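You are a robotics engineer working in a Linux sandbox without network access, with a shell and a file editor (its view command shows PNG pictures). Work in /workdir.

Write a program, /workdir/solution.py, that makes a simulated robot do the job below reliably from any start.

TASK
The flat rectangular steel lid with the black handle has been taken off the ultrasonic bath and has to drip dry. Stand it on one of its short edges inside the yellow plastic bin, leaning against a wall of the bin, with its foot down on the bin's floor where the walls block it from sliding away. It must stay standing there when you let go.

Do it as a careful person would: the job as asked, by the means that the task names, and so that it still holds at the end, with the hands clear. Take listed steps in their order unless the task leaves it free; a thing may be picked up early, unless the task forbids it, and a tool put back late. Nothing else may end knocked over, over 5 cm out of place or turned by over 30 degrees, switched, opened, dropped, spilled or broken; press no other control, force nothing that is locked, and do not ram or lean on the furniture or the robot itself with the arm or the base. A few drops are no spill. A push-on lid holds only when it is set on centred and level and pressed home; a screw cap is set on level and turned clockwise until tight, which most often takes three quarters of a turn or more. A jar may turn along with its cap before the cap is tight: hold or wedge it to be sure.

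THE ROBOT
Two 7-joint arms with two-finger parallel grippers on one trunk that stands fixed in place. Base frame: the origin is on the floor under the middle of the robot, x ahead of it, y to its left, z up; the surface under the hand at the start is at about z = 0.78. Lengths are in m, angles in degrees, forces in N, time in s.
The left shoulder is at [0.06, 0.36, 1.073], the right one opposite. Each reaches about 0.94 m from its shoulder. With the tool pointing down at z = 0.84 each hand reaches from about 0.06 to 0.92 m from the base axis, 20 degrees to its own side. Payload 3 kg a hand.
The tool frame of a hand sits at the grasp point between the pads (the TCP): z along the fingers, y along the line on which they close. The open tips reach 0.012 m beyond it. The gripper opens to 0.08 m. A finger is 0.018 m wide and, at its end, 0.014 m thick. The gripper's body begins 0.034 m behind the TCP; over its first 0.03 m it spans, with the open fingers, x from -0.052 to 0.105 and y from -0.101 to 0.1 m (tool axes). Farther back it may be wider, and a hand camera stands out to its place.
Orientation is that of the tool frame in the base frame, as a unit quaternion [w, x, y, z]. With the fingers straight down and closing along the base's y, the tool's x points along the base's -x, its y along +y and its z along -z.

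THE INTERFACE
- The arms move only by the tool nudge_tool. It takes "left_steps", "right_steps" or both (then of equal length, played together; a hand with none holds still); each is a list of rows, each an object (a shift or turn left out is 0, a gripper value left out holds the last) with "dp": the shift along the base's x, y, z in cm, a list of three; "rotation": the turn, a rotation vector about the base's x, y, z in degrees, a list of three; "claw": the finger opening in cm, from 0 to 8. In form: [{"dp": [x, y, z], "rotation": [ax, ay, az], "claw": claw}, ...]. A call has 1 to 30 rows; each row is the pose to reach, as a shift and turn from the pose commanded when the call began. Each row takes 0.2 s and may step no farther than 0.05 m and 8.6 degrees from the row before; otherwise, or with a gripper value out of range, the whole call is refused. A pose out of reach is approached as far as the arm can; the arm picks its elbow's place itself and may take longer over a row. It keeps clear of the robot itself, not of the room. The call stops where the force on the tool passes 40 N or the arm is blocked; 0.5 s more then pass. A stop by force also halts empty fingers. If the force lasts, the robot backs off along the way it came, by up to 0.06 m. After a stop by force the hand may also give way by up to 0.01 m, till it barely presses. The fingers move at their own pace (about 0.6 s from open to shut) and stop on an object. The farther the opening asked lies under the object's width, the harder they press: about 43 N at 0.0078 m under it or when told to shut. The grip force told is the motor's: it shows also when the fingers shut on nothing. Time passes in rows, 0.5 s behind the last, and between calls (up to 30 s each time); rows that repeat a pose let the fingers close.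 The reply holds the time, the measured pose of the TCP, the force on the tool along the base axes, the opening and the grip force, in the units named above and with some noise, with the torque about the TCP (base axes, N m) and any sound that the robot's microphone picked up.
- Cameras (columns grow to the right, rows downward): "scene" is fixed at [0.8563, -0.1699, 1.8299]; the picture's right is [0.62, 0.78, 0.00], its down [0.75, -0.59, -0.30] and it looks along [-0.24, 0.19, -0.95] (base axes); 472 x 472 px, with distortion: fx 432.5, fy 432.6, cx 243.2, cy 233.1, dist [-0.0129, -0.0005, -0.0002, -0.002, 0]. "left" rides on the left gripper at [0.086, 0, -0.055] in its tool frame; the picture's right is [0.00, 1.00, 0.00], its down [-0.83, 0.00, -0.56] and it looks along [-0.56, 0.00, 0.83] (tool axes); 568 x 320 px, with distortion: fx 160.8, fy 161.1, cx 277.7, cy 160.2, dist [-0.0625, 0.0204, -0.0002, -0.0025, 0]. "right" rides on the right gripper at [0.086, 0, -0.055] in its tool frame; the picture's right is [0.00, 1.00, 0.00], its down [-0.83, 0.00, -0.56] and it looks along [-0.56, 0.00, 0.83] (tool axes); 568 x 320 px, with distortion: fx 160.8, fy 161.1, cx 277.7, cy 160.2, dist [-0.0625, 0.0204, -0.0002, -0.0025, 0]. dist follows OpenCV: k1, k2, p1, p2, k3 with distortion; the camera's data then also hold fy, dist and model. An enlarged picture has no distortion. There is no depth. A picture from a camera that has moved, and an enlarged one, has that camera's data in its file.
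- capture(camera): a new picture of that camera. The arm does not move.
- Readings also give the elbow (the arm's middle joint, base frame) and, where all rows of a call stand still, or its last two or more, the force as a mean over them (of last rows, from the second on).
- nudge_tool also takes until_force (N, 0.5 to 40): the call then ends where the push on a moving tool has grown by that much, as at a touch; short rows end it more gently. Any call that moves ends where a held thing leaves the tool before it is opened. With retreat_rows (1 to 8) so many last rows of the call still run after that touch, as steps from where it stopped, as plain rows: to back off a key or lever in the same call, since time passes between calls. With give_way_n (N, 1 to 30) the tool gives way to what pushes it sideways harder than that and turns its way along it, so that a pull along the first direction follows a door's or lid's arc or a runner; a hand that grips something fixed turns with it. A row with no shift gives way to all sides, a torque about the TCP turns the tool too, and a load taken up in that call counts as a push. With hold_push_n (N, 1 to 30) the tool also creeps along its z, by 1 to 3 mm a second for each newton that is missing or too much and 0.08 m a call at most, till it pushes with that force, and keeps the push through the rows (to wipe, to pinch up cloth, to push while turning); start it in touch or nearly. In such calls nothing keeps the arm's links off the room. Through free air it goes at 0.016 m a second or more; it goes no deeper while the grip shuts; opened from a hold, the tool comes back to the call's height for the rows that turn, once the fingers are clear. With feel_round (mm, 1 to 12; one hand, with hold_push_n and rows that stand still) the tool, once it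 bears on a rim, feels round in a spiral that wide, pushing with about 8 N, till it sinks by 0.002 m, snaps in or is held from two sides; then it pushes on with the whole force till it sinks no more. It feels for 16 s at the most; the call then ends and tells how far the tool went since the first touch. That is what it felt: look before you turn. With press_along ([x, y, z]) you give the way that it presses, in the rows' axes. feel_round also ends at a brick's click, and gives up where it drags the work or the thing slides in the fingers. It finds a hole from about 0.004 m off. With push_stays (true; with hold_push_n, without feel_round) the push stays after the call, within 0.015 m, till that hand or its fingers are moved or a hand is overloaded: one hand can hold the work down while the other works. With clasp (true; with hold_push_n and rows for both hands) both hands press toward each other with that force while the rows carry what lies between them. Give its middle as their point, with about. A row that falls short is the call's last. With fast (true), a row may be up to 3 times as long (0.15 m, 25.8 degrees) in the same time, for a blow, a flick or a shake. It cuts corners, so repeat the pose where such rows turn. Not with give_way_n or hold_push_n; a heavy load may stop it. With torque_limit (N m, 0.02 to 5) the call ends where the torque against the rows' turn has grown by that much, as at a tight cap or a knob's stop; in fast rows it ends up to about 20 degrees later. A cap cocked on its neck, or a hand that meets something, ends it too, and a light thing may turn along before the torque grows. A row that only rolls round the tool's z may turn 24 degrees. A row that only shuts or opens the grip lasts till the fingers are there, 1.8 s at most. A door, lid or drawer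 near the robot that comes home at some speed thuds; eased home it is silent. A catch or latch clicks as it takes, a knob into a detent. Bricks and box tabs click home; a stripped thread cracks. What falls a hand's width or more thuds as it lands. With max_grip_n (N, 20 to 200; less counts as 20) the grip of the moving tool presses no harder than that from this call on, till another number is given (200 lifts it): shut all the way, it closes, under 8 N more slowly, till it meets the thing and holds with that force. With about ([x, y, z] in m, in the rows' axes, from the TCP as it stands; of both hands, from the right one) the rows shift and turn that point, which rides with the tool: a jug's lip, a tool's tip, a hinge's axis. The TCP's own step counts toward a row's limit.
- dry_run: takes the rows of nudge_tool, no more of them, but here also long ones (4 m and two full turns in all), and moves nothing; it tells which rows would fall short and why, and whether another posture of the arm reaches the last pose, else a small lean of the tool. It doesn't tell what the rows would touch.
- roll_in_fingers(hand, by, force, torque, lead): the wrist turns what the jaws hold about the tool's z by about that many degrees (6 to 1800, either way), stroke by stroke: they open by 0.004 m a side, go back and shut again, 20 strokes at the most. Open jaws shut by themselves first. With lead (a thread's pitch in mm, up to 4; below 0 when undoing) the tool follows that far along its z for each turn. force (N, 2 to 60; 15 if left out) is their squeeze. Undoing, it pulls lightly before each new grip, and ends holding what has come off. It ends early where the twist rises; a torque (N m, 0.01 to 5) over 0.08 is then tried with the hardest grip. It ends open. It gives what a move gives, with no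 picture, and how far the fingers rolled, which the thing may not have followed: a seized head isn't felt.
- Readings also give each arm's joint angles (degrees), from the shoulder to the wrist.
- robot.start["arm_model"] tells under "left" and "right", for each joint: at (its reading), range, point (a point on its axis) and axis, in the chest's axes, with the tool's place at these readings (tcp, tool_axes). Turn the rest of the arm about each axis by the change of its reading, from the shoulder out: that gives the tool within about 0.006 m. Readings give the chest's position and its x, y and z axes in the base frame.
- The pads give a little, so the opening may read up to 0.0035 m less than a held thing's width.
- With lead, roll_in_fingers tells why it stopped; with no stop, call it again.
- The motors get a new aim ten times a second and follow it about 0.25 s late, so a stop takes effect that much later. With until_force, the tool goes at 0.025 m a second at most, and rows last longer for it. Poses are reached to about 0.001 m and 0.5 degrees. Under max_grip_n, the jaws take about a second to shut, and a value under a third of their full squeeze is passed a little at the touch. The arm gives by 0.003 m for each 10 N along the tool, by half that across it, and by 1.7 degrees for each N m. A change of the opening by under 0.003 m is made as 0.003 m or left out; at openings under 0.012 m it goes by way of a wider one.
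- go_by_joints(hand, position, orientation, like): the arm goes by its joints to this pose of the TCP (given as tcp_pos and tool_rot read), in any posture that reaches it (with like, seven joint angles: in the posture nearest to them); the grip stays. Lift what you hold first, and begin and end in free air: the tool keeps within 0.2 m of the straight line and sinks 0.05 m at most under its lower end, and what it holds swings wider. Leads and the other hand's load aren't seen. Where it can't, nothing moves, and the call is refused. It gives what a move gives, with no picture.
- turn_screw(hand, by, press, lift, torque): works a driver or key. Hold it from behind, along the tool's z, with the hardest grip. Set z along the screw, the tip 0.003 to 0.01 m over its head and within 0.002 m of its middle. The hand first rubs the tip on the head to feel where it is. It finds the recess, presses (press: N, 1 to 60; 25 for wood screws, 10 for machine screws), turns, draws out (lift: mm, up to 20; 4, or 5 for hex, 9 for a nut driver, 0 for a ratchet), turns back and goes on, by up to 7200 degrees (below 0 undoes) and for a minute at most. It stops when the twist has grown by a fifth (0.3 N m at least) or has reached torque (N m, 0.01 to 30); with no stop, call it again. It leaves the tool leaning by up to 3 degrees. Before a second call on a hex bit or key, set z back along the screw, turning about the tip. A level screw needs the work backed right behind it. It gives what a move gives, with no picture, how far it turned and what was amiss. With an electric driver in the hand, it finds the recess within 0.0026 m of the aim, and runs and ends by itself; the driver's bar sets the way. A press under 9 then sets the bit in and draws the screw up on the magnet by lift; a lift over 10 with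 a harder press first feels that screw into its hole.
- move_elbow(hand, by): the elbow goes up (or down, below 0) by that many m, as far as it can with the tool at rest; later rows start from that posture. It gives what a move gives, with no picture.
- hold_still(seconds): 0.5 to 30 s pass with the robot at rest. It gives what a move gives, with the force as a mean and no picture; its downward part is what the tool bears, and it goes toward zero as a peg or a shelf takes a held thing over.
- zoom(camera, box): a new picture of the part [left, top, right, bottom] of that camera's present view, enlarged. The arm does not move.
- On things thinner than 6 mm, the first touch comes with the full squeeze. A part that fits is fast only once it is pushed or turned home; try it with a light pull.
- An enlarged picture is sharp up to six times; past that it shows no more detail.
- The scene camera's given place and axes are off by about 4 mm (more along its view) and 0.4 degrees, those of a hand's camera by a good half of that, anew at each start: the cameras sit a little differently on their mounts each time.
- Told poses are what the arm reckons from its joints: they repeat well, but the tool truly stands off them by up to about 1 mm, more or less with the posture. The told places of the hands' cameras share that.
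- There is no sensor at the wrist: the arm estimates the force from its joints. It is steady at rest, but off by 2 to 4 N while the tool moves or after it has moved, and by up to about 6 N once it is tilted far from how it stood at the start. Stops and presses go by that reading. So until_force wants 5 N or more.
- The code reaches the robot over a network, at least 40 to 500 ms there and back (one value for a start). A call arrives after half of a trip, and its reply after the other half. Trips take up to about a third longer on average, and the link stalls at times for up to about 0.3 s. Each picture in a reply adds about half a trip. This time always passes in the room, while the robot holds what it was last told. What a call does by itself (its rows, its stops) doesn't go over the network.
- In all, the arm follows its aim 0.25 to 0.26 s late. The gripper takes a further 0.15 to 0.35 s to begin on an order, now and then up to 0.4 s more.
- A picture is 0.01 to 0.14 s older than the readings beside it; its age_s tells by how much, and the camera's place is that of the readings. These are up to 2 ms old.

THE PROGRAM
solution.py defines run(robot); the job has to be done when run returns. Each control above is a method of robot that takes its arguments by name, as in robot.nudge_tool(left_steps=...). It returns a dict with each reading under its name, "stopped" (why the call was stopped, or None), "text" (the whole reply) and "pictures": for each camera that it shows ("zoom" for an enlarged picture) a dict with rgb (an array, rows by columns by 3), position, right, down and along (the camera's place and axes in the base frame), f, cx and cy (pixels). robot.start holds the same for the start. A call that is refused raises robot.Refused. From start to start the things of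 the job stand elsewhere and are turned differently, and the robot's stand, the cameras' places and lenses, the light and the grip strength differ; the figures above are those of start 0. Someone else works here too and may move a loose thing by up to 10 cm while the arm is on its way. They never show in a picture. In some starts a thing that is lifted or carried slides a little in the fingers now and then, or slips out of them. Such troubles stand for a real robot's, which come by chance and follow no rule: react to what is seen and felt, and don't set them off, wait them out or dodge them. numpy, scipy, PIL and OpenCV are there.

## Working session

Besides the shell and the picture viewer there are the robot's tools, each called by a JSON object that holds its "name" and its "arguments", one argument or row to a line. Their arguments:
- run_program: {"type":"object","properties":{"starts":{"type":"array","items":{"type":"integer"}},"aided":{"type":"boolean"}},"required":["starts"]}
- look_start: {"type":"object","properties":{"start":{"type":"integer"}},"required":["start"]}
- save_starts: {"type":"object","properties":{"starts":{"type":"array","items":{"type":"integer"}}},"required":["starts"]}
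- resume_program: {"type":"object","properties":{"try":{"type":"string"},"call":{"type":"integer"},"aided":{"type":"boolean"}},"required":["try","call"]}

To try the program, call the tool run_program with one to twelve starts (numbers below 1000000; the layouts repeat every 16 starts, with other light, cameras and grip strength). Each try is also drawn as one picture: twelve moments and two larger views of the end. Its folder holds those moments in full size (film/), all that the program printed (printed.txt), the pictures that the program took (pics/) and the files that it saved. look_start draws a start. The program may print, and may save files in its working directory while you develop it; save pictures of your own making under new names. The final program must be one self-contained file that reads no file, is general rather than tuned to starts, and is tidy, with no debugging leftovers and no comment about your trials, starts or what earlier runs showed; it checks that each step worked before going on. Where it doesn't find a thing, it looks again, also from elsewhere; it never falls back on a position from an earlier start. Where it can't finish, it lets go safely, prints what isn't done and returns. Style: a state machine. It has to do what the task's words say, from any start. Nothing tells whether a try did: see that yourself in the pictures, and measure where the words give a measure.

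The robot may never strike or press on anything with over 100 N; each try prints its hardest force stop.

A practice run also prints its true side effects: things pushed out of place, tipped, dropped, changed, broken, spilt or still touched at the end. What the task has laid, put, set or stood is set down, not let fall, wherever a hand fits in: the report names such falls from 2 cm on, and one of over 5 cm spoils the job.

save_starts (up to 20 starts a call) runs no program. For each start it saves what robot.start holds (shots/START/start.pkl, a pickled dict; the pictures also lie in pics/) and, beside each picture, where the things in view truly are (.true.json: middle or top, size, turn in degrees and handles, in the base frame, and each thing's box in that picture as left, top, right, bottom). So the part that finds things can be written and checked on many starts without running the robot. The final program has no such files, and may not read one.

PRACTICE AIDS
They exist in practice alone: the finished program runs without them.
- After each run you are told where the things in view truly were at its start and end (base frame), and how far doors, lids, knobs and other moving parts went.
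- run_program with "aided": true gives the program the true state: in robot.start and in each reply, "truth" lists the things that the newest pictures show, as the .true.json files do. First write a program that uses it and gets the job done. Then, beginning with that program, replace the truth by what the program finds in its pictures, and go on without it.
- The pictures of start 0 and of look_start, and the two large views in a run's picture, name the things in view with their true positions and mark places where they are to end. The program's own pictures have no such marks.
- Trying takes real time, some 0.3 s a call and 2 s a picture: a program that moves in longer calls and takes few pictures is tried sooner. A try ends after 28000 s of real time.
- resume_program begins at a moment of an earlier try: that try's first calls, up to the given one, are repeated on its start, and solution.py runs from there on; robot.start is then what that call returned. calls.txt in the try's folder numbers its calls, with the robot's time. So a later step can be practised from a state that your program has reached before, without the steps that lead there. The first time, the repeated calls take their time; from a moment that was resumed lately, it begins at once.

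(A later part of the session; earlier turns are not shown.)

View /workdir/runs/036_start2041/film.png

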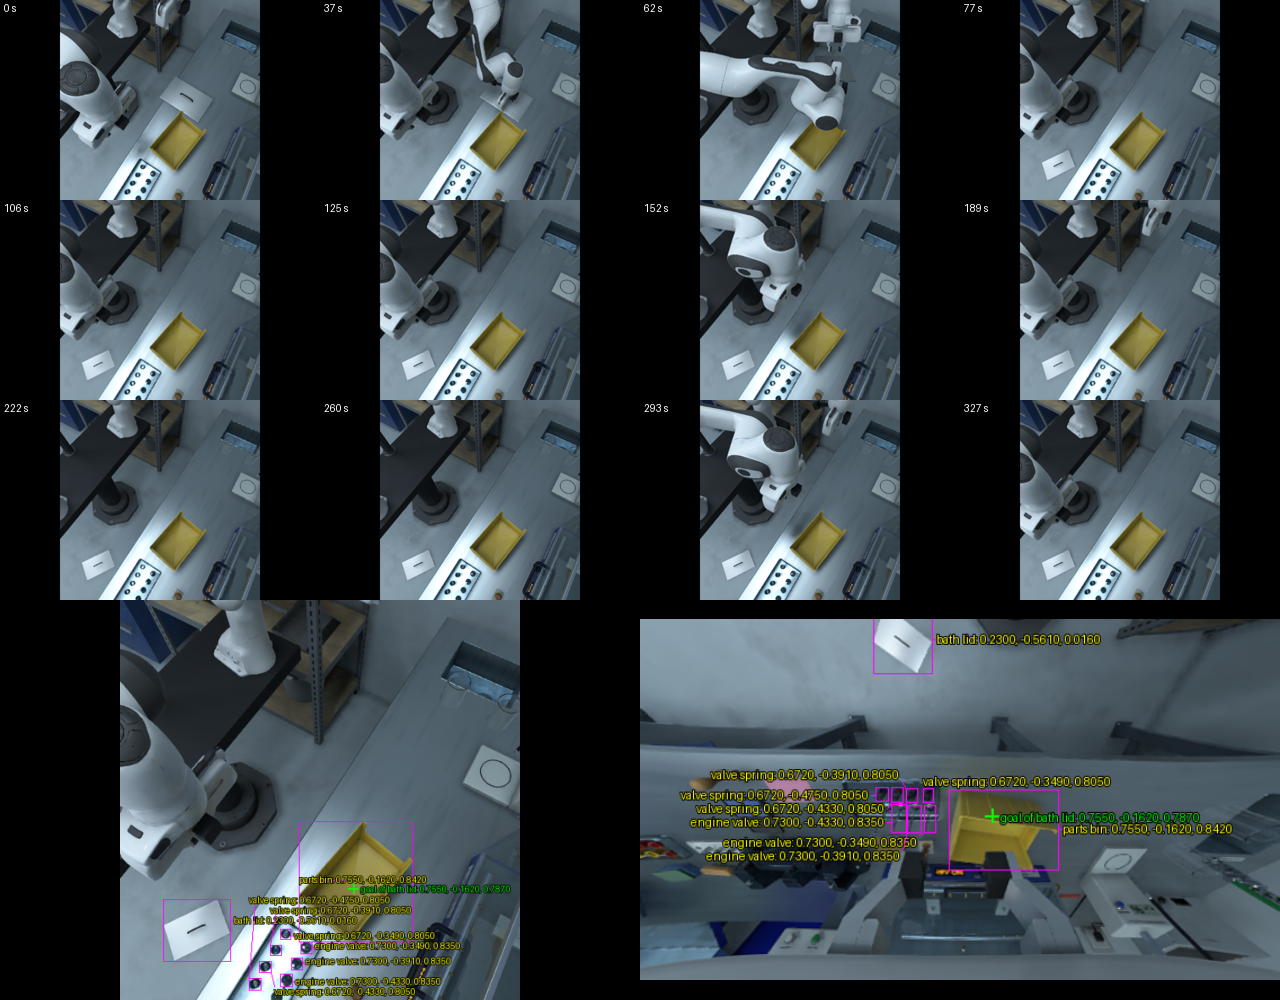

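View /workdir/runs/036_start2040/film.png

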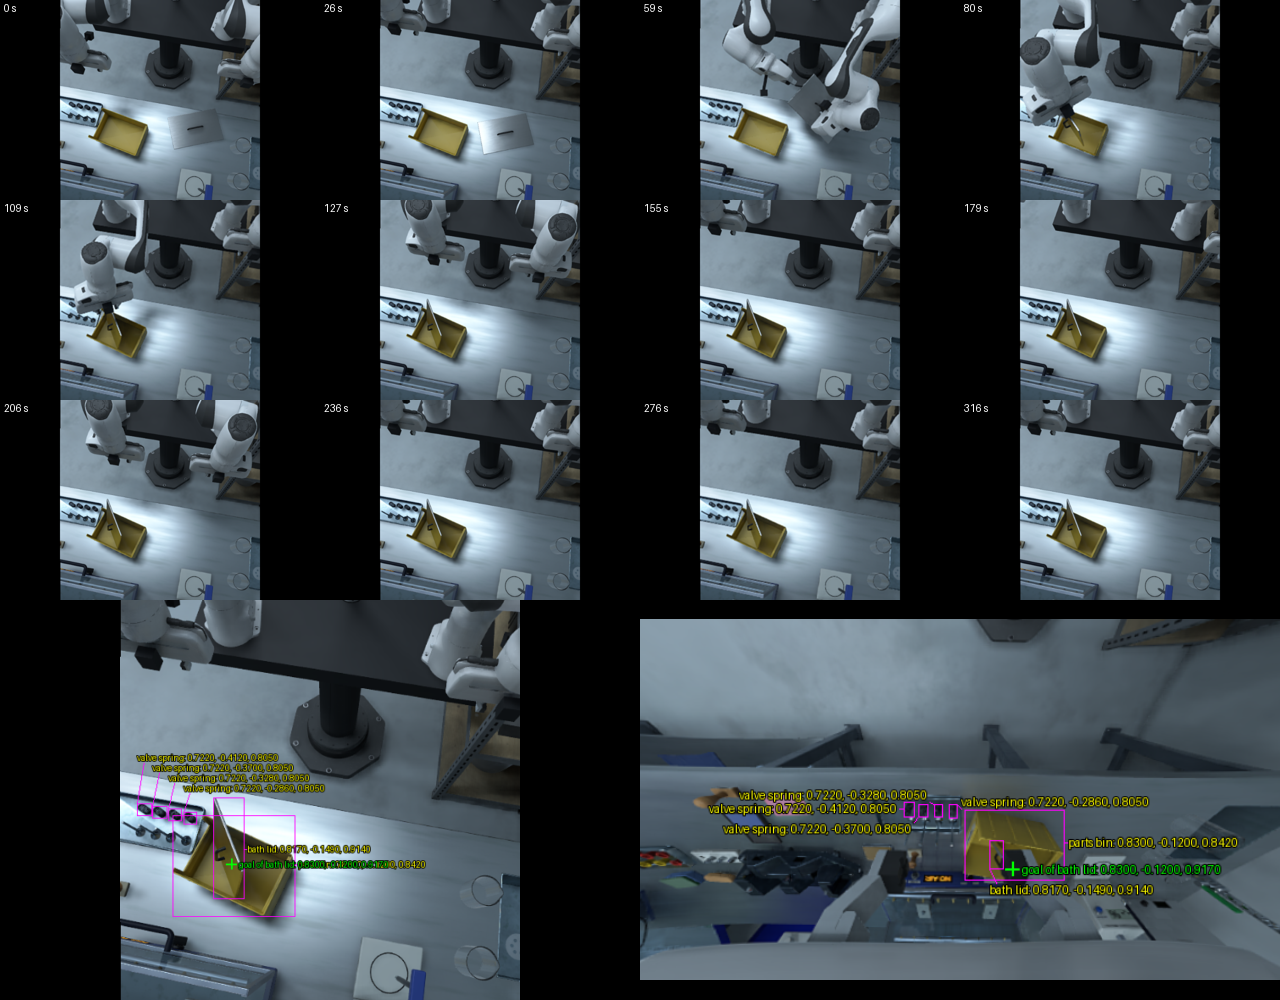

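```bash
cd /workdir && sed -n 420,800p solution.py
```

```text
        cost += gap_cost(passing_gap(arm.sweep(lower.joints, arm.rest), lids[:, -1]), 0.01, 0.04)
        return Track(lower.joints, cost, np.concatenate([carry.balls, lower.balls], axis=1))

    def best_corner(self, hand, pinch):
        cost = self.placing(hand, self.joints[hand], np.array([pinch] * len(BIN_CORNERS)), BIN_CORNERS).cost
        return BIN_CORNERS[cost.argmin()] if np.isfinite(cost.min()) else None

    def viewpoint(self, holder, pinch, corner):
        """A pose from which the free hand's camera sees the face of the lid while it is set down, or None."""
        hand, lid = OTHER[holder], leaning_way(self.bin, corner)[0]
        working = self.placing(holder, self.joints[holder], pinch[None], [corner]).balls[0]
        tools = np.array([shift(*self.bin[:2, 3], CLEAR_Z) @ turn(Z, bearing) @ shift(-distance) @ turn(Y, -35)
                          for bearing, distance in product(range(-90, 91, 10), (0.25, 0.32, 0.39))]) @ TOOL_DOWN
        way = self.arms[hand].swing(self.joints[hand], tools)
        gaps = np.minimum(passing_gap(way.balls, lid), [arms_gap(balls, working) for balls in way.balls])
        sight = tools[:, :2, 3] - lid[:2, 3]
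        cost = (way.cost + gap_cost(gaps, 0.05, 0.10) + gap_cost(self.room_gap(way.balls, BALL_RADII), 0.015)
                + 3 * (1 - np.abs(unit(sight) @ lid[:2, 2])) ** 2 + 2 * np.linalg.norm(sight, axis=1))
        return tools[cost.argmin()] if np.isfinite(cost.min()) else None

    def approach(self, hand, goals):
        """Swing to stand off the first tool poses, then go straight to them and to the others."""
        come = self.arms[hand].swing(self.joints[hand], goals[0] @ STAND_OFF)
        track = self.travel(hand, come.joints, goals, 3)
        cost = np.maximum(come.cost + gap_cost(self.room_gap(come.balls, BALL_RADII)), track.cost)
        return Track(track.joints, cost + 0.15 * np.abs(come.joints - self.joints[hand]).max(axis=1),
                     np.concatenate([come.balls, track.balls], axis=1))

    def pickings(self, hand, lid, keep=10):
        """The easiest ways to take the lid by its handle and lift it."""
        ways = list(product((lid, lid @ END_FOR_END), handle_grips()))
        tools = np.array([pose @ grip.tool for pose, grip in ways])
        track = self.approach(hand, [tools, lifted(lid, self.bin) @ inverse(lid) @ tools])
        cost = track.cost + [grip.cost for _, grip in ways]
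        cost[lid_gap(apply(tools, HAND_BALLS[:, :3]), np.array([pose for pose, _ in ways])) < 0.002] = np.inf
        return [Picking(ways[i][0], ways[i][1].tool, track.joints[i], cost[i])
                for i in np.argsort(cost)[:keep] if np.isfinite(cost[i])]

    def usable_pinches(self):
        """Pinches and corners of the bin that leave the gripper clear of the lid and, at the end, of the room."""
        found = []
        for pinch, corner in product(edge_pinches(), BIN_CORNERS):
            balls = apply(pinch.tool, HAND_BALLS[:, :3])[None]
            if lid_gap(balls, np.eye(4))[0] > 0.0:
                placed = apply(leaning_way(self.bin, corner)[-1], balls)
                if np.isfinite(gap_cost(self.room_gap(placed, HAND_BALLS[:, 3])))[0]:
                    found.append((pinch, corner))
        return found

    def takings(self, hand, meetings):
        """For each meeting pose, ways to pinch the lid there and to set it in the bin, cheapest first."""
        ways = list(product(range(len(meetings)), self.usable_pinches()))
        where = np.array([index for index, _ in ways])
        pinches = np.array([pinch.tool for _, (pinch, _) in ways])
        corners = [corner for _, (_, corner) in ways]
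        cost = np.array([pinch.cost for _, (pinch, _) in ways])
        tools = meetings[where] @ pinches
        rest = {corner: leaning_way(self.bin, corner)[-1] for corner in BIN_CORNERS}
        rests = np.array([rest[corner] for corner in corners]) @ pinches
        arm = self.arms[hand]
        near = np.flatnonzero(arm.may_reach(tools) & arm.may_reach(rests) & (apart(tools, rests)[1] < 130))
        if not len(near):
            return {}
        come = self.approach(hand, [tools[near]])
        clear = passing_gap(come.balls[:, :SWEEP_PARTS], meetings[where[near]])
        cost[near] += come.cost + gap_cost(clear, 0.02, 0.05)
        good = np.isfinite(cost[near])
        if not good.any():
            return {}
        near, approach = near[good], come.balls[good]
        place = self.placing(hand, come.joints[good], pinches[near], [corners[i] for i in near])
        total = cost[near] + place.cost
        found = {}
        for i in np.argsort(total)[:np.isfinite(total).sum()]:
            found.setdefault(where[near[i]], []).append(Taking(pinches[near[i]], approach[i], place.balls[i], total[i]))
        return found

    def hand_over(self, giver, pickings):
        """The cheapest plan for a giver that has one of these pickings."""
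        meetings, meeting_costs = self.meetings()
        takings = self.takings(OTHER[giver], meetings) if pickings else {}
        ways = list(product(pickings, takings))
        if not ways:
            return None
        where = [index for _, index in ways]
        grips = np.array([picking.grip for picking, _ in ways])
        tools = meetings[where] @ grips
        bring = self.travel(giver, np.array([picking.joints for picking, _ in ways]), [tools], 8, grips)
        leave = self.travel(giver, bring.joints, [tools @ STAND_OFF], 2)
        home = self.arms[giver].sweep(leave.joints, self.arms[giver].rest)
        costs = bring.cost + leave.cost / 2 + meeting_costs[where]
        options = sorted(((costs[i] + picking.cost + taking.cost, i, n) for i, (picking, index) in enumerate(ways)
                          for n, taking in enumerate(takings[index][:14]) if np.isfinite(costs[i])))
        waiting = self.arms[OTHER[giver]].balls(self.joints[OTHER[giver]][None])
        best = None
        for cost, i, n in options[:1500]:
            if best and cost >= best.cost:
                break
            picking, index = ways[i]
            pinch, approach, placing, _ = takings[index][n]
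            gap = min(arms_gap(bring.balls[i], waiting), arms_gap(approach, bring.balls[i, -1]),
                      arms_gap(np.concatenate([leave.balls[i], home[i]]), approach[-1]), arms_gap(placing, home[i, -1]))
            cost += gap_cost(gap, 0.02, 0.07) + gap_cost(lid_gap(home[i], meetings[index]).min())
            if np.isfinite(cost) and (best is None or cost < best.cost):
                best = Plan(giver, picking.lid, picking.grip, meetings[index], pinch, float(cost))
        return best

    def whole_job(self, lid):
        plans = [self.hand_over(hand, self.pickings(hand, lid)) for hand in HANDS]
        return min(filter(None, plans), key=lambda plan: plan.cost, default=None)

    def dragging(self, lid):
        """The easiest way to pull a far lid toward a shoulder with the fingertips on its plate, or None."""
        drags = []
        for hand, aside in product(HANDS, range(-45, 46, 15)):
            x, y, _ = self.arms[hand].shoulder - lid[:3, 3]
            frame = shift(*lid[:3, 3]) @ turn(Z, np.degrees(np.arctan2(y, x)) + aside)
            out = np.min((LID_HALF[:2] - 0.025) / np.maximum(np.abs(frame[:3, 0] @ lid[:3, :2]), 1e-6))
            firsts = np.array([frame @ shift(out, 0, LID_HALF[2] + 0.018) @ turn(Z, -aside) @ turn(Y, pitch)
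                               @ turn(Z, spin) @ TOOL_DOWN for pitch, spin in product((15, 25, 35, 45), (0, 180))])
            pull = shift(*(DRAG_LENGTH * frame[:3, 0]))
            swept = np.concatenate([apply(blend(lid, pull @ lid, part), LID_POINTS) for part in (0.5, 1)])
            room = np.minimum(bin_gap(swept, self.bin), np.maximum(self.bench.distances(swept)[0], 0.008)).min()
            costs = self.approach(hand, [firsts, pull @ firsts]).cost + gap_cost(room) + (aside / 45) ** 2
            drags += [Drag(hand, first, pull @ first, cost) for first, cost in zip(firsts, costs) if np.isfinite(cost)]
        return min(drags, key=lambda drag: drag.cost, default=None)


# ---------------------------------------------------------------- pictures

# correction: what to add to a camera's told place; metres, radians: how far it may still be off
Mount = namedtuple("Mount", "correction metres radians")


class View:
    """A picture with its camera, and the balls (x, y, z, radius) of the arms that may hide things in it."""

    def __init__(self, camera, picture, balls, mount):
        self.camera, self.mount = camera, mount
        self.position = np.array(picture["position"], float) + mount.correction
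        self.axes = np.array([picture["right"], picture["down"], picture["along"]], float)
        self.focal = np.array([picture["f"], picture.get("fy", picture["f"])], float)
        self.centre = np.array([picture["cx"], picture["cy"]], float) - 0.5
        self.dist = np.array(picture.get("dist", np.zeros(5)), float)
        self.size = np.array(picture["rgb"].shape[1::-1])
        self.balls = balls[np.linalg.norm(balls[:, :3] - self.position, axis=1) > balls[:, 3] + 0.012]
        rgb = cv2.GaussianBlur(np.asarray(picture["rgb"], np.float32), (0, 0), 0.9)
        self.light = np.log(rgb.mean(axis=2) + 12)
        self.yellow = (np.minimum(rgb[..., 0], 1.15 * rgb[..., 1]) - rgb[..., 2]) / (rgb.max(axis=2) + 20)

    def doubt(self, point):
        """How far off a thing at this point may seem, given how the camera sits on its mount."""
        return np.hypot(self.mount.metres, self.mount.radians * np.linalg.norm(point - self.position))

    def project(self, points):
        local = (points - self.position) @ self.axes.T
        x, y = np.moveaxis(np.clip(local[..., :2] / np.maximum(local[..., 2:], 1e-3), -4, 4), -1, 0)
        k1, k2, p1, p2, k3 = self.dist
        r2 = x * x + y * y
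        gain = 1 + r2 * (k1 + r2 * (k2 + r2 * k3))
        return self.centre + self.focal * np.stack([x * gain + 2 * p1 * x * y + p2 * (r2 + 2 * x * x),
                                                    y * gain + p1 * (r2 + 2 * y * y) + 2 * p2 * x * y], axis=-1)

    def rays(self, pixels):
        flat = (np.reshape(pixels, (-1, 1, 2)) - self.centre) / self.focal
        flat = cv2.undistortPoints(flat, np.eye(3), self.dist).reshape(-1, 2)
        return unit(np.column_stack([flat, np.ones(len(flat))]) @ self.axes)

    def at_height(self, rays, height):
        return self.position + rays * ((height - self.position[2]) / np.minimum(rays[..., 2], -1e-3))[..., None]

    def sample(self, image, pixels):
        return ndimage.map_coordinates(image, [pixels[..., 1], pixels[..., 0]], order=1, mode="nearest")

    def frames(self, points):
        pixels = self.project(points)
        ahead = (points - self.position) @ self.axes[2] > 0.02
        return ahead & np.all((pixels > 3) & (pixels < self.size - 4), axis=-1)

    def sees(self, points):
        """Which points lie in the picture and not behind an arm."""
        rays = points - self.position
        length = np.linalg.norm(rays, axis=-1, keepdims=True)
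        centres = self.balls[:, :3] - self.position
        along = (rays / length) @ centres.T
        hidden = (along > 0) & (along < length) & (dot(centres, centres) - along ** 2 < self.balls[:, 3] ** 2)
        return self.frames(points) & ~hidden.any(axis=-1)

    def crossing(self, points, frame, axis, level):
        """Where the lines of sight to the points pass a plane of the frame, and whether they do."""
        back = inverse(frame)
        ends, eye = apply(back, points), apply(back, self.position[None])[0]
        part = (level - eye[axis]) / (ends[..., axis] - eye[axis] + 1e-12)
        return eye + part[..., None] * (ends - eye), (part > 0) & (part < 1)

    def behind_lid(self, points, lid, margin=0.006):
        hidden = np.zeros(points.shape[:-1], bool)
        for face in (1, -1):
            spot, passes = self.crossing(points, lid, 2, face * (LID_HALF[2] + margin / 4))
            hidden |= passes & np.all(np.abs(spot[..., :2]) < LID_HALF[:2] + margin, axis=-1)
        return hidden

    def behind_bin(self, points, bin_pose):
        hidden = np.zeros(points.shape[:-1], bool)
        for axis, sign in product((0, 1), (1, -1)):
            spot, passes = self.crossing(points, bin_pose, axis, sign * BIN_RIM_HALF[axis])
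            top = BIN_LIP if (axis, sign) == (1, -1) else BIN_HEIGHT
            hidden |= passes & (np.abs(spot[..., 1 - axis]) < BIN_RIM_HALF[1 - axis]) & (spot[..., 2] < top + 0.003)
        return hidden

    def box(self, points):
        """The part of the picture round these points, or None if there is too little of it."""
        pixels = self.project(points)
        low = np.clip(pixels.min(axis=0), 0, self.size).astype(int)
        high = np.clip(pixels.max(axis=0), 0, self.size).astype(int)
        return [*map(int, low), *map(int, high)] if (high - low).min() > 24 else None


class Bench:
    """The bench from above: where its front edge runs, and how far it is to the nearest other thing."""

    CELL = 0.004
    LOW, HIGH = np.array([0.40, -0.70]), np.array([1.20, 0.70])

    def __init__(self, view, bin_pose, lid):
        x, y = np.meshgrid(*map(np.arange, self.LOW, self.HIGH, [self.CELL] * 2), indexing="ij")
        points = np.stack([x, y, np.full(x.shape, BENCH_Z)], axis=-1)
        seen = view.sees(points) & ~view.behind_lid(points, lid)
        seen &= ~view.behind_bin(points, bin_pose)
        seen &= box_distance(apply(inverse(bin_pose), points)[..., :2], BIN_RIM_HALF) > 0
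        seen = ndimage.binary_erosion(seen, iterations=4)
        light = view.sample(view.light, view.project(points))
        step = np.abs(ndimage.gaussian_filter(light, (0.8, 3), order=(1, 0)))
        line = (np.minimum(step, 0.02) * seen).sum(axis=1) / (seen.sum(axis=1) + 30)
        front = x[:, 0] < min(bin_pose[0, 3], lid[0, 3]) - 0.02
        self.edge = x[np.argmax(ndimage.uniform_filter1d(line, 3) * front), 0]
        things = (ndimage.gaussian_gradient_magnitude(light, 1) > 0.09) & seen & (x > self.edge + 0.02)
        things = ndimage.binary_opening(ndimage.binary_closing(things, iterations=3))
        tall = things & (x > self.edge + LOW_DEPTH)
        self.maps = np.stack([ndimage.distance_transform_edt(~marked) * self.CELL if marked.any() else np.ones(x.shape)
                              for marked in (things, tall)], axis=-1)

    def distances(self, points):
        """Level distances to the nearest thing, and to the nearest one that may be tall."""
        cells = np.clip(np.rint((points[..., :2] - self.LOW) / self.CELL).astype(int), 0,
                        np.array(self.maps.shape[:2]) - 1)
        return np.moveaxis(self.maps[cells[..., 0], cells[..., 1]], -1, 0)

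    def gap(self, points):
        anything, tall = self.distances(points)
        return np.minimum(np.hypot(anything, np.maximum(points[..., 2] - LOW_THINGS_Z, 0)), tall)


# ---------------------------------------------------------------- finding the bin and the lid

# Points along edges of a thing as one camera sees them; out points across the edge, off the thing.
# part names what they belong to, and contrast how they show: "yellow", "dark" or "any".
Edges = namedtuple("Edges", "part contrast points along out")
# match: for each part, the share of its points in sight that lie on an edge of the picture
# offsets: for each camera, how far from the fitted pose the thing seems to it
Fit = namedtuple("Fit", "pose match offsets")

# How far a fit may move a frame: along its x, y, z in m and about them in radians.
ON_BENCH = np.array([0.03, 0.03, 1e-5, 1e-5, 1e-5, 0.3])
IN_FINGERS = np.array([0.012, 0.0015, 0.012, 0.025, 0.15, 0.025])
ANYWHERE = np.array([0.02, 0.02, 0.02, 0.2, 0.2, 0.2])

# How the lid may have moved in the tool's frame.
SMALL_SLIPS = [turn(Y, angle) for angle in (6, -6, 13, -13)] + [shift(0.012), shift(-0.012), shift(z=0.012)]
LARGE_SLIPS = [turn(Y, angle) for angle in (21, -21, 30, -30)] + [shift(0.026), shift(-0.026)]

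ON_EDGE = 0.0018               # m
# The change from pixel to pixel at which an edge counts half.
FAINT = {"yellow": 0.02, "dark": 0.033, "any": 0.008}


def along_line(first, last, count):
    parts = (np.arange(count)[:, None] + 1) / (count + 1)
    return first + parts * (last - first), np.tile(unit(last - first), (count, 1))


def bin_edge_table():
    """The bin's edges: points, directions, and the normals of the two faces that meet there."""
    rows = []
    for axis, sign in product((0, 1), (1, -1)):
        normal, sideways = sign * np.eye(3)[axis], np.eye(3)[1 - axis]
        rim, base = np.append(BIN_RIM_HALF, 0), np.append(BIN_BASE_HALF, 0)
        top = BIN_LIP if (axis, sign) == (1, -1) else BIN_HEIGHT
        wall = unit(normal - Z * (rim - base)[axis] / BIN_HEIGHT)
        count = 14 if axis == 0 else 9
        for half, height, face in ((base + (rim - base) * top / BIN_HEIGHT, top, Z), (base, 0, -Z)):
            points, along = along_line(half * (normal - sideways) + height * Z,
                                       half * (normal + sideways) + height * Z, count)
            rows += [(p, a, wall, face) for p, a in zip(points, along)]
        if axis == 0:
            for end in (Y, -Y):
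                points, along = along_line(base * (normal + end), rim * (normal + end) + BIN_HEIGHT * Z, 6)
                rows += [(p, a, wall, end) for p, a in zip(points, along)]
    return [np.array(column) for column in zip(*rows)]


def handle_curve():
    """Points and directions along the middle of the handle."""
    bar = along_line(np.array([-BAR_HALF + 0.004, 0, BAR_HEIGHT]), np.array([BAR_HALF - 0.004, 0, BAR_HEIGHT]), 11)
    points, along = list(bar[0]), list(bar[1])
    for end in (1, -1):
        for angle in np.radians([30, 60, 90]):
            spoke = np.array([end * np.sin(angle), 0, np.cos(angle)])
            points.append(np.array([end * (BAR_HALF - BAR_BEND), 0, BAR_HEIGHT - BAR_BEND]) + BAR_BEND * spoke)
            along.append(np.cross(spoke, Y))
        points.append(np.array([end * BAR_HALF, 0, 0.009]))
        along.append(Z)
    return np.array(points), np.array(along)


def plate_edge_table():
    """The plate's edges: points, directions, and the normals of the two faces that meet there."""
    half, rows = LID_HALF - LID_BEVEL, []
    for axis, count in enumerate((13, 9, 1)):
        direction, first, second = np.roll(np.eye(3), -axis, axis=0)
        for one, other in product((first, -first), (second, -second)):
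            points, along = along_line(half * (one + other - direction), half * (one + other + direction), count)
            rows += [(p, a, one, other) for p, a in zip(points, along)]
    return [np.array(column) for column in zip(*rows)]


BIN_EDGES, PLATE_EDGES = bin_edge_table(), plate_edge_table()
HANDLE_POINTS, HANDLE_ALONG = handle_curve()
PLATE_RIM = np.array([(x, y, 0) for x, y in product(np.linspace(-1, 1, 9), np.linspace(-1, 1, 7))
                      if max(abs(x), abs(y)) == 1]) * LID_HALF
PLATE_FACE = np.array([(x, y, 1) for x, y in product(np.linspace(-0.88, 0.88, 13), np.linspace(-0.8, 0.8, 9))
                       if max(abs(x), abs(y)) > 0.55]) * LID_HALF


def rotate(pose, vectors):
    return vectors @ np.swapaxes(pose[..., :3, :3], -1, -2)


def bin_outline(view, poses):
    """For one pose or many: edge points, directions, ways out, and which lie on the outline."""
    points = apply(poses, BIN_EDGES[0])
    along, first, second = (rotate(poses, vectors) for vectors in BIN_EDGES[1:])
    sight = view.position - points
    out = unit(np.cross(along, sight))
    out *= np.sign(dot(out, first + second))[..., None]
    return points, along, out, dot(first, sight) * dot(second, sight) < 0


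def bin_edges(view, pose, lid):
    points, along, out, keep = bin_outline(view, pose)
    keep &= view.sees(points)
    if lid is not None:
        keep &= ~view.behind_lid(points, lid)
    sides = np.abs(BIN_EDGES[1][:, 1]) > 0.5
    return [Edges(part, "yellow", points[keep], along[keep], out[keep])
            for part, keep in (("sides", keep & sides), ("ends", keep & ~sides))]


def plate_edges(eye):
    """The plate's edges that show from this point, in the lid's frame."""
    points, along, first, second = PLATE_EDGES
    sight = unit(eye - points)
    out = np.cross(along, sight)
    shows = (np.maximum(dot(first, sight), dot(second, sight)) > 0.1) & (np.linalg.norm(out, axis=1) > 0.25)
    sides = np.abs(along[:, 0]) > 0.5
    return [Edges(part, "any", points[keep], along[keep], unit(out[keep]))
            for part, keep in (("sides", shows & sides), ("ends", shows & ~sides))]


def handle_edges(eye):
    """The outline of the handle from this point, in the lid's frame: its flanks and its two ends."""
    sight = unit(eye - HANDLE_POINTS)
    out = np.cross(HANDLE_ALONG, sight)
    keep = np.linalg.norm(out, axis=1) > 0.5
    out = np.concatenate([unit(out[keep]), -unit(out[keep])])
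    flanks = np.tile(HANDLE_POINTS[keep], (2, 1)) + BAR_RADIUS * out
    tips, ways = [], []
    for end in (X, -X):
        way = unit(end - sight[5] * (end @ sight[5]))
        last = np.argmax(-sight @ way / (sight @ sight[5]))
        for aside in (-0.5, 0.0, 0.5):
```

```bash
cd /workdir && sed -n 800,1140p solution.py
```

```text
        for aside in (-0.5, 0.0, 0.5):
            ways.append(unit(way - sight[last] * (way @ sight[last]) + aside * np.cross(way, sight[last])))
            tips.append(HANDLE_POINTS[last] + BAR_RADIUS * ways[-1])
    tips, ways = np.array(tips), np.array(ways)
    return [Edges("handle", "dark", flanks, np.tile(HANDLE_ALONG[keep], (2, 1)), out),
            Edges("ends", "dark", tips, 0.3 * unit(np.cross(ways, eye - tips)), ways)]


def lid_edges(view, pose, bin_pose):
    eye = apply(inverse(pose), view.position[None])[0]
    edges = []
    for part, contrast, points, along, out in plate_edges(eye) + handle_edges(eye):
        points = apply(pose, points)
        keep = view.sees(points)
        if contrast == "dark":
            keep &= ~view.behind_lid(points, pose, 0.0)
        if bin_pose is not None:
            keep &= ~view.behind_bin(points, bin_pose)
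        edges.append(Edges(part, contrast, points[keep], rotate(pose, along)[keep], rotate(pose, out)[keep]))
    return edges


def edge_marks(view, edges, reach):
    """Search the picture across each edge point.

    Gives the offsets in m and the strengths of the likeliest edges, and the size of a pixel there.
    """
    pixels = view.project(edges.points)
    across = (view.project(edges.points + 1e-4 * edges.out) - pixels) / 1e-4
    lengthwise = (view.project(edges.points + 1e-4 * edges.along) - pixels) / 1e-4
    offsets = np.linspace(-reach, reach, 2 * int(reach / 0.0005) + 1)
    spread = np.linspace(-1, 1, 7) * (0.002 if edges.contrast == "dark" else 0.005)
    spots = (pixels[:, None, None] + offsets[:, None, None] * across[:, None, None]
             + spread[:, None] * lengthwise[:, None, None])
    profile = view.sample(view.yellow if edges.contrast == "yellow" else view.light, spots).mean(axis=2)
    pixel = 1 / np.linalg.norm(across, axis=1)
    width = max(np.median(pixel) / 0.0005, 1.0)
    rise = ndimage.gaussian_filter1d(profile, 0.6 * width, axis=1, order=1, mode="nearest") * width
    rise = {"yellow": -rise, "dark": rise, "any": np.abs(rise)}[edges.contrast] / FAINT[edges.contrast]
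    peaks = np.where((rise == ndimage.maximum_filter1d(rise, 5, axis=1)) & (rise > 0), rise, 0)
    peaks[:, [0, -1]] = 0
    best = np.argsort(-peaks, axis=1)[:, :4]
    peaks = np.take_along_axis(peaks, best, axis=1)
    return offsets[best], peaks ** 2 / (1 + peaks ** 2) * np.sqrt(peaks / (peaks[:, :1] + 1e-9)), pixel


def moved(pose, change):
    step = shift(*change[:3])
    step[:3, :3] = Rotation.from_rotvec(change[3:6]).as_matrix()
    return pose @ step


def fit_edges(views, edges_of, pose, freedom, reaches=(0.016, 0.008, 0.005)):
    """Move a frame till a thing's edges lie on edges of the pictures; each camera may be a little off."""
    freedom = np.concatenate([freedom, np.repeat([view.doubt(pose[:3, 3]) for view in views], 3)])
    total, match = np.zeros(len(freedom)), {}
    for reach in reaches:
        found = []
        for index, view in enumerate(views):
            seeming = shift(*total[6:].reshape(-1, 3)[index]) @ pose
            for edges in edges_of(view, seeming):
                if len(edges.points):
                    out = edges.out @ pose[:3, :3]
                    slopes = np.hstack([out, np.cross(apply(inverse(seeming), edges.points), out),
                                        np.kron(np.eye(len(views))[index], edges.out)])
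                    found.append((np.full(len(out), edges.part), slopes, *edge_marks(view, edges, reach)))
        if not found:
            return Fit(pose, {}, {})
        parts, slopes, offsets, strengths, pixel = map(np.concatenate, zip(*found))
        change = np.zeros(len(freedom))
        for blur in np.geomspace(reach / 2, max(reach / 6, 0.001), 8):
            weights = strengths * np.exp(-0.5 * ((offsets - (slopes @ change)[:, None]) / blur) ** 2)
            weights /= (weights.sum(axis=1, keepdims=True) + 0.15) * (0.002 ** 2 + pixel[:, None] ** 2)
            change = np.linalg.solve(slopes.T @ (weights.sum(axis=1)[:, None] * slopes) + np.diag(freedom ** -2.0),
                                     slopes.T @ dot(weights, offsets) - total / freedom ** 2)
        pose, total = moved(pose, change), total + change
        near = np.abs(offsets - (slopes @ change)[:, None]) < ON_EDGE + 0.7 * pixel[:, None]
        hits = (strengths * near).max(axis=1)
        match = {part: (hits[parts == part].sum() + 1) / ((parts == part).sum() + 2) * len(hits) / (len(hits) + 4)
                 for part in set(parts)}
    return Fit(pose, match, dict(zip((view.camera for view in views), total[6:].reshape(-1, 3))))


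def score(fit):
    """From 0 to 1; a thing scores well only if all its parts in sight do."""
    return np.prod(list(fit.match.values())) ** (1 / len(fit.match)) if fit.match else 0.0


def plainness(views, lid, bin_pose):
    """The share of the plate's face in sight that shows no edges, as it should."""
    points = apply(lid, PLATE_FACE)
    around = points[:, None] + 0.005 * rotate(lid, np.array([X, -X, Y, -Y]))
    plain = [False]
    for view in views:
        seen = view.sees(points) & ~view.behind_bin(points, bin_pose)
        plain.extend(np.ptp(view.sample(view.light, view.project(around)), axis=1)[seen] < 0.12)
    return np.mean(plain)


def fit_bin(views, pose, lid=None):
    return fit_edges(views, lambda view, pose: bin_edges(view, pose, lid), pose, ON_BENCH)


def fit_bin_either_way(views, pose, lid):
    """The bin's low front is hard to tell from its back, so the fit turns it round only for a clear gain."""
    same, turned = fit_bin(views, pose, lid), fit_bin(views, pose @ END_FOR_END, lid)
    return turned if score(turned) > score(same) + 0.015 else same


def fit_lid(views, pose, freedom, bin_pose=None):
    return fit_edges(views, lambda view, pose: lid_edges(view, pose, bin_pose), pose, freedom)


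def fit_lying_lid(views, pose, bin_pose):
    """The lid where it lies: flat on the bench, unless another pose fits clearly better."""
    free = fit_lid(views, pose, ANYWHERE, bin_pose)
    flat = fit_lid(views, laid_flat(free.pose), ON_BENCH, bin_pose)
    return flat if score(flat) > score(free) - 0.06 else free


def fit_held_lid(views, tool, hold, bin_pose):
    """The lid in the fingers, where it may have slid or swung about the line on which they close."""
    lid = inverse(hold)

    def fit_from(slip):
        return fit_edges(views, lambda view, pose: lid_edges(view, pose @ lid, bin_pose), tool @ slip, IN_FINGERS)

    unmoved = fit_from(np.eye(4))
    best = max(map(fit_from, SMALL_SLIPS), key=score)
    if max(score(best), score(unmoved)) < 0.65:
        best = max(best, *map(fit_from, LARGE_SLIPS), key=score)
    best = unmoved if score(unmoved) > score(best) - 0.03 else best
    return best._replace(pose=best.pose @ lid)


def within_reach(points):
    return (np.abs(points[..., 0] - 0.80) < 0.32) & (np.abs(points[..., 1]) < 0.62)


def search_bin(view):
    """The best fit of the bin to the large yellow patches of a picture, or None."""
    labels, count = ndimage.label(ndimage.binary_opening(view.yellow > 0.28, iterations=2))
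    sizes = ndimage.sum_labels(np.ones(labels.shape), labels, np.arange(1, count + 1))
    fits = []
    for label in np.argsort(-sizes)[:3] + 1:
        middle = view.at_height(view.rays(np.argwhere(labels == label).mean(axis=0)[::-1]), BENCH_Z + 0.07)[0]
        area = sizes[label - 1] * np.sum((middle - view.position) ** 2) / view.focal.prod()
        if area < 0.006 or not within_reach(middle):
            continue
        steps = np.arange(-0.048, 0.049, 0.012)
        places = np.array([shift(middle[0] + x, middle[1] + y, BENCH_Z) for x, y in product(steps, steps)])
        poses = (places[:, None] @ np.array([turn(Z, yaw) for yaw in range(0, 360, 6)])).reshape(-1, 4, 4)
        points, _, out, outline = bin_outline(view, poses)
        inner, outer = (view.sample(view.yellow, view.project(points + way * 0.008 * out)) > 0.28 for way in (-1, 1))
        cover = (outline & inner & ~outer).sum(axis=1) / outline.sum(axis=1)
        for pose in poses[np.argsort(-cover)[:4]]:
            fits += [fit_bin([view], pose), fit_bin([view], pose @ END_FOR_END)]
    return max(fits, key=score, default=None)


def dark_bars(view):
    """Rays to the two ends of each dark streak that could be the handle."""
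    depth = (view.position[2] - BENCH_Z) / max(-view.axes[2, 2], 0.5)
    size = int(0.014 * view.focal[0] / depth) * 2 + 5
    disc = cv2.getStructuringElement(cv2.MORPH_ELLIPSE, (size, size))
    hollow = cv2.morphologyEx(view.light, cv2.MORPH_BLACKHAT, disc)
    bars = []
    for level in (0.3, 0.55):
        labels, _ = ndimage.label(hollow > level, np.ones((3, 3)))
        for label, part in enumerate(ndimage.find_objects(labels), 1):
            pixels = (np.argwhere(labels[part] == label) + [part[0].start, part[1].start])[:, ::-1].astype(float)
            if len(pixels) < 20:
                continue
            middle = pixels.mean(axis=0)
            axis = np.linalg.eigh(np.cov(pixels.T))[1][:, 1]
            extent = (pixels - middle) @ axis
            rays = view.rays(middle + np.outer([extent.min(), extent.max()], axis))
            ends = view.at_height(rays, BENCH_Z + 0.05)
            if 0.04 < np.linalg.norm(ends[1] - ends[0]) < 0.14 and within_reach(ends).all() and view.sees(ends).any():
                bars.append(rays)
    return bars


def lids_under_bar(view, rays, heights, pitches, rolls):
    """Poses of the lid that would show its handle's bar along these rays."""
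    grid = np.meshgrid(heights, np.radians(pitches), np.radians(rolls))
    heights, pitches, rolls = (part.ravel()[:, None] for part in grid)
    middle = view.at_height(unit(rays.sum(axis=0))[None], heights[:, 0])
    normal = unit(np.cross(*rays))
    level = unit(np.cross(normal, Z))
    x = np.cos(pitches) * level + np.sin(pitches) * np.cross(level, normal)
    y = unit(np.cross(Z, x))
    y = np.cos(rolls) * y + np.sin(rolls) * np.cross(x, y)
    poses = np.tile(np.eye(4), (len(x), 1, 1))
    poses[:, :3] = np.stack([x, y, np.cross(x, y), middle - (BAR_HEIGHT - 0.002) * np.cross(x, y)], axis=-1)
    return poses


def lid_likeness(views, poses):
    """A quick score for many poses: a dark handle on a lighter ground, and edges round the plate."""
    likeness, count = np.zeros(len(poses)), np.full(len(poses), 0.3)
    handle = apply(poses, HANDLE_POINTS)
    rim = apply(poses, PLATE_RIM)
    for view in views:
        out = unit(np.cross(rotate(poses, HANDLE_ALONG), view.position - handle))
        light = [view.sample(view.light, view.project(handle + way * out)) for way in (0, 0.011, -0.011)]
        dark = np.clip(np.minimum(light[1], light[2]) - light[0], 0, 0.6).mean(axis=1) / 0.6
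        steep = ndimage.maximum_filter(ndimage.gaussian_gradient_magnitude(view.light, 1), 3)
        edged = np.minimum(view.sample(steep, view.project(rim)) / 0.03, 1).mean(axis=1)
        seen = view.sees(handle[:, 5]) & (dot(poses[:, :3, 2], view.position - poses[:, :3, 3]) > 0)
        likeness += seen * (dark + 0.7 * edged)
        count += seen
    return likeness / count


def search_flat_lid(view, bin_pose):
    """The best fit of the lid lying on the bench, or None."""
    height = BENCH_Z + LID_HALF[2] + BAR_HEIGHT - 0.002
    poses = [lids_under_bar(view, rays, [height], [0], [0])[0] for rays in dark_bars(view)]
    best = np.argsort(-lid_likeness([view], np.array(poses)))[:6] if poses else []
    return max((fit_lid([view], poses[i], ON_BENCH, bin_pose) for i in best), key=score, default=None)


def search_standing_lid(views, bin_pose):
    """The best fit of the lid leaning in the bin."""
    poses = [across_corner(bin_pose, corner, stance) for corner, stance in product(BIN_CORNERS, (STANDING, SLID_DOWN))]
    return max((fit_lid(views, pose, ANYWHERE, bin_pose) for pose in poses), key=score)


def search_tilted_lid(views, bin_pose):
    """The best fit of the lid lying anyhow with its handle in sight, or None."""
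    guesses = []
    for view in views:
        for rays in dark_bars(view):
            poses = lids_under_bar(view, rays, np.arange(0.80, 0.97, 0.01), range(-60, 61, 10), range(-60, 61, 12))
            lowest = apply(poses, LID_POINTS)[..., 2].min(axis=1)
            poses = poses[(lowest > BENCH_Z - 0.012) & (lowest < BENCH_Z + BIN_HEIGHT + 0.012)]
            scores = lid_likeness(views, poses)
            guesses += [(scores[i], poses[i]) for i in np.argsort(-scores)[:6]]
    guesses.sort(key=lambda guess: -guess[0])
    return max((fit_lid(views, pose, ANYWHERE, bin_pose) for _, pose in guesses[:18]), key=score, default=None)


def bin_guesses(views, last):
    """Poses at which the bin may stand, the cheapest to find first."""
    if last is not None:
        yield last
    yield from (fit.pose for fit in map(search_bin, views) if fit)


def lid_guesses(views, bin_pose):
    """Poses at which the lid may lie, the cheapest to find first."""
    yield from (fit.pose for fit in (search_flat_lid(view, bin_pose) for view in views) if fit)
    yield search_standing_lid(views, bin_pose).pose
    yield from (fit.pose for fit in [search_tilted_lid(views, bin_pose)] if fit)


# ---------------------------------------------------------------- the robot's hands and eyes

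class Trouble(Exception):
    """A step did not go as it should."""


# The longest shift and turn of one row.
Pace = namedtuple("Pace", "metres degrees")
FREE, LOADED, CAREFUL, GENTLE = Pace(0.035, 6), Pace(0.025, 5), Pace(0.015, 3), Pace(0.005, 1.5)
FEELING = Pace(0.0015, 0.5)

CAMERAS = ("scene", *HANDS)
TOUCH = 10                     # N
PRESS_DOWN = {"hold_push_n": 10, "press_along": [0, 0, -1]}


class Hands:
    """Moves the arms and keeps their latest readings."""

    def __init__(self, robot):
        self.robot, self.readings = robot, robot.start
        self.arms = {hand: Arm(robot.start, hand) for hand in HANDS}

    def tool(self, hand):
        w, x, y, z = self.readings[f"{hand}_tool_rot"]
        pose = shift(*self.readings[f"{hand}_tcp_pos"])
        pose[:3, :3] = Rotation.from_quat([x, y, z, w]).as_matrix()
        return pose

    def joints(self):
        return {hand: np.radians(self.readings[f"{hand}_joint angles"]) for hand in HANDS}

    def holds(self, hand):
        return 0.003 < self.readings[f"{hand}_width"] < 0.012

    def is_at(self, hand, goal, metres=0.006, degrees=3):
        distance, angle = apart(self.tool(hand), goal)
        return distance < metres and angle < degrees

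    def balls(self):
        """Balls (x, y, z, radius) that cover both arms."""
        found = []
        for hand, joints in self.joints().items():
            fingers = finger_balls(self.readings[f"{hand}_width"])
            found.append(np.column_stack([self.arms[hand].balls(joints[None])[0], BALL_RADII]))
            found.append(np.column_stack([apply(self.tool(hand), fingers[:, :3]), fingers[:, 3]]))
        return np.concatenate(found)

    def wait(self, seconds):
        self.readings = self.robot.hold_still(seconds=seconds)

    def fingers(self, hand, opening):
        self.readings = self.robot.nudge_tool(**{f"{hand}_steps": [{"claw": 100 * opening}] * 2})

    def press(self, hand):
        self.readings = self.robot.nudge_tool(**{f"{hand}_steps": [{}] * 6}, **PRESS_DOWN)

    def drive(self, hand, goal, pace, load=None, **options):
        """A straight move that starts and ends softly.  It arches where the load (points in the tool frame) dips."""
        tool = self.tool(hand)
        distance, angle = apart(tool, goal)
        count = min(int(max(distance / pace.metres, angle / pace.degrees)) + 2, 30)
        speeds = np.minimum(np.minimum(np.arange(count), np.arange(count)[::-1]) + 1, 3)
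        aims = np.array([blend(tool, goal, part) for part in np.cumsum(speeds) / speeds.sum()])
        if load is not None:
            least = apply(np.array([tool, goal]), load)[..., 2].min()
            aims[:, 2, 3] += np.maximum(least - apply(aims, load)[..., 2].min(axis=1), 0)
        rows = [{"dp": (100 * (aim - tool)[:3, 3]).tolist(), "rotation": np.degrees(turn_between(tool, aim)).tolist()}
                for aim in aims]
        self.readings = self.robot.nudge_tool(**{f"{hand}_steps": rows}, **options)

    def check_arrival(self, hand, goal):
        if self.readings["stopped"] or not self.is_at(hand, goal):
            raise Trouble(f"the {hand} hand did not arrive: {self.readings['stopped'] or 'out of reach'}")

    def move(self, hand, goal, pace, **options):
        """A straight move that has to arrive."""
        self.drive(hand, goal, pace, **options)
        self.check_arrival(hand, goal)

    def swing(self, hand, goal, posture=None):
        """Go through free air by the joints, which fixes the arm's posture at the end."""
        if posture is None:
            posture = self.arms[hand].swing(self.joints()[hand], goal[None]).joints[0]
```

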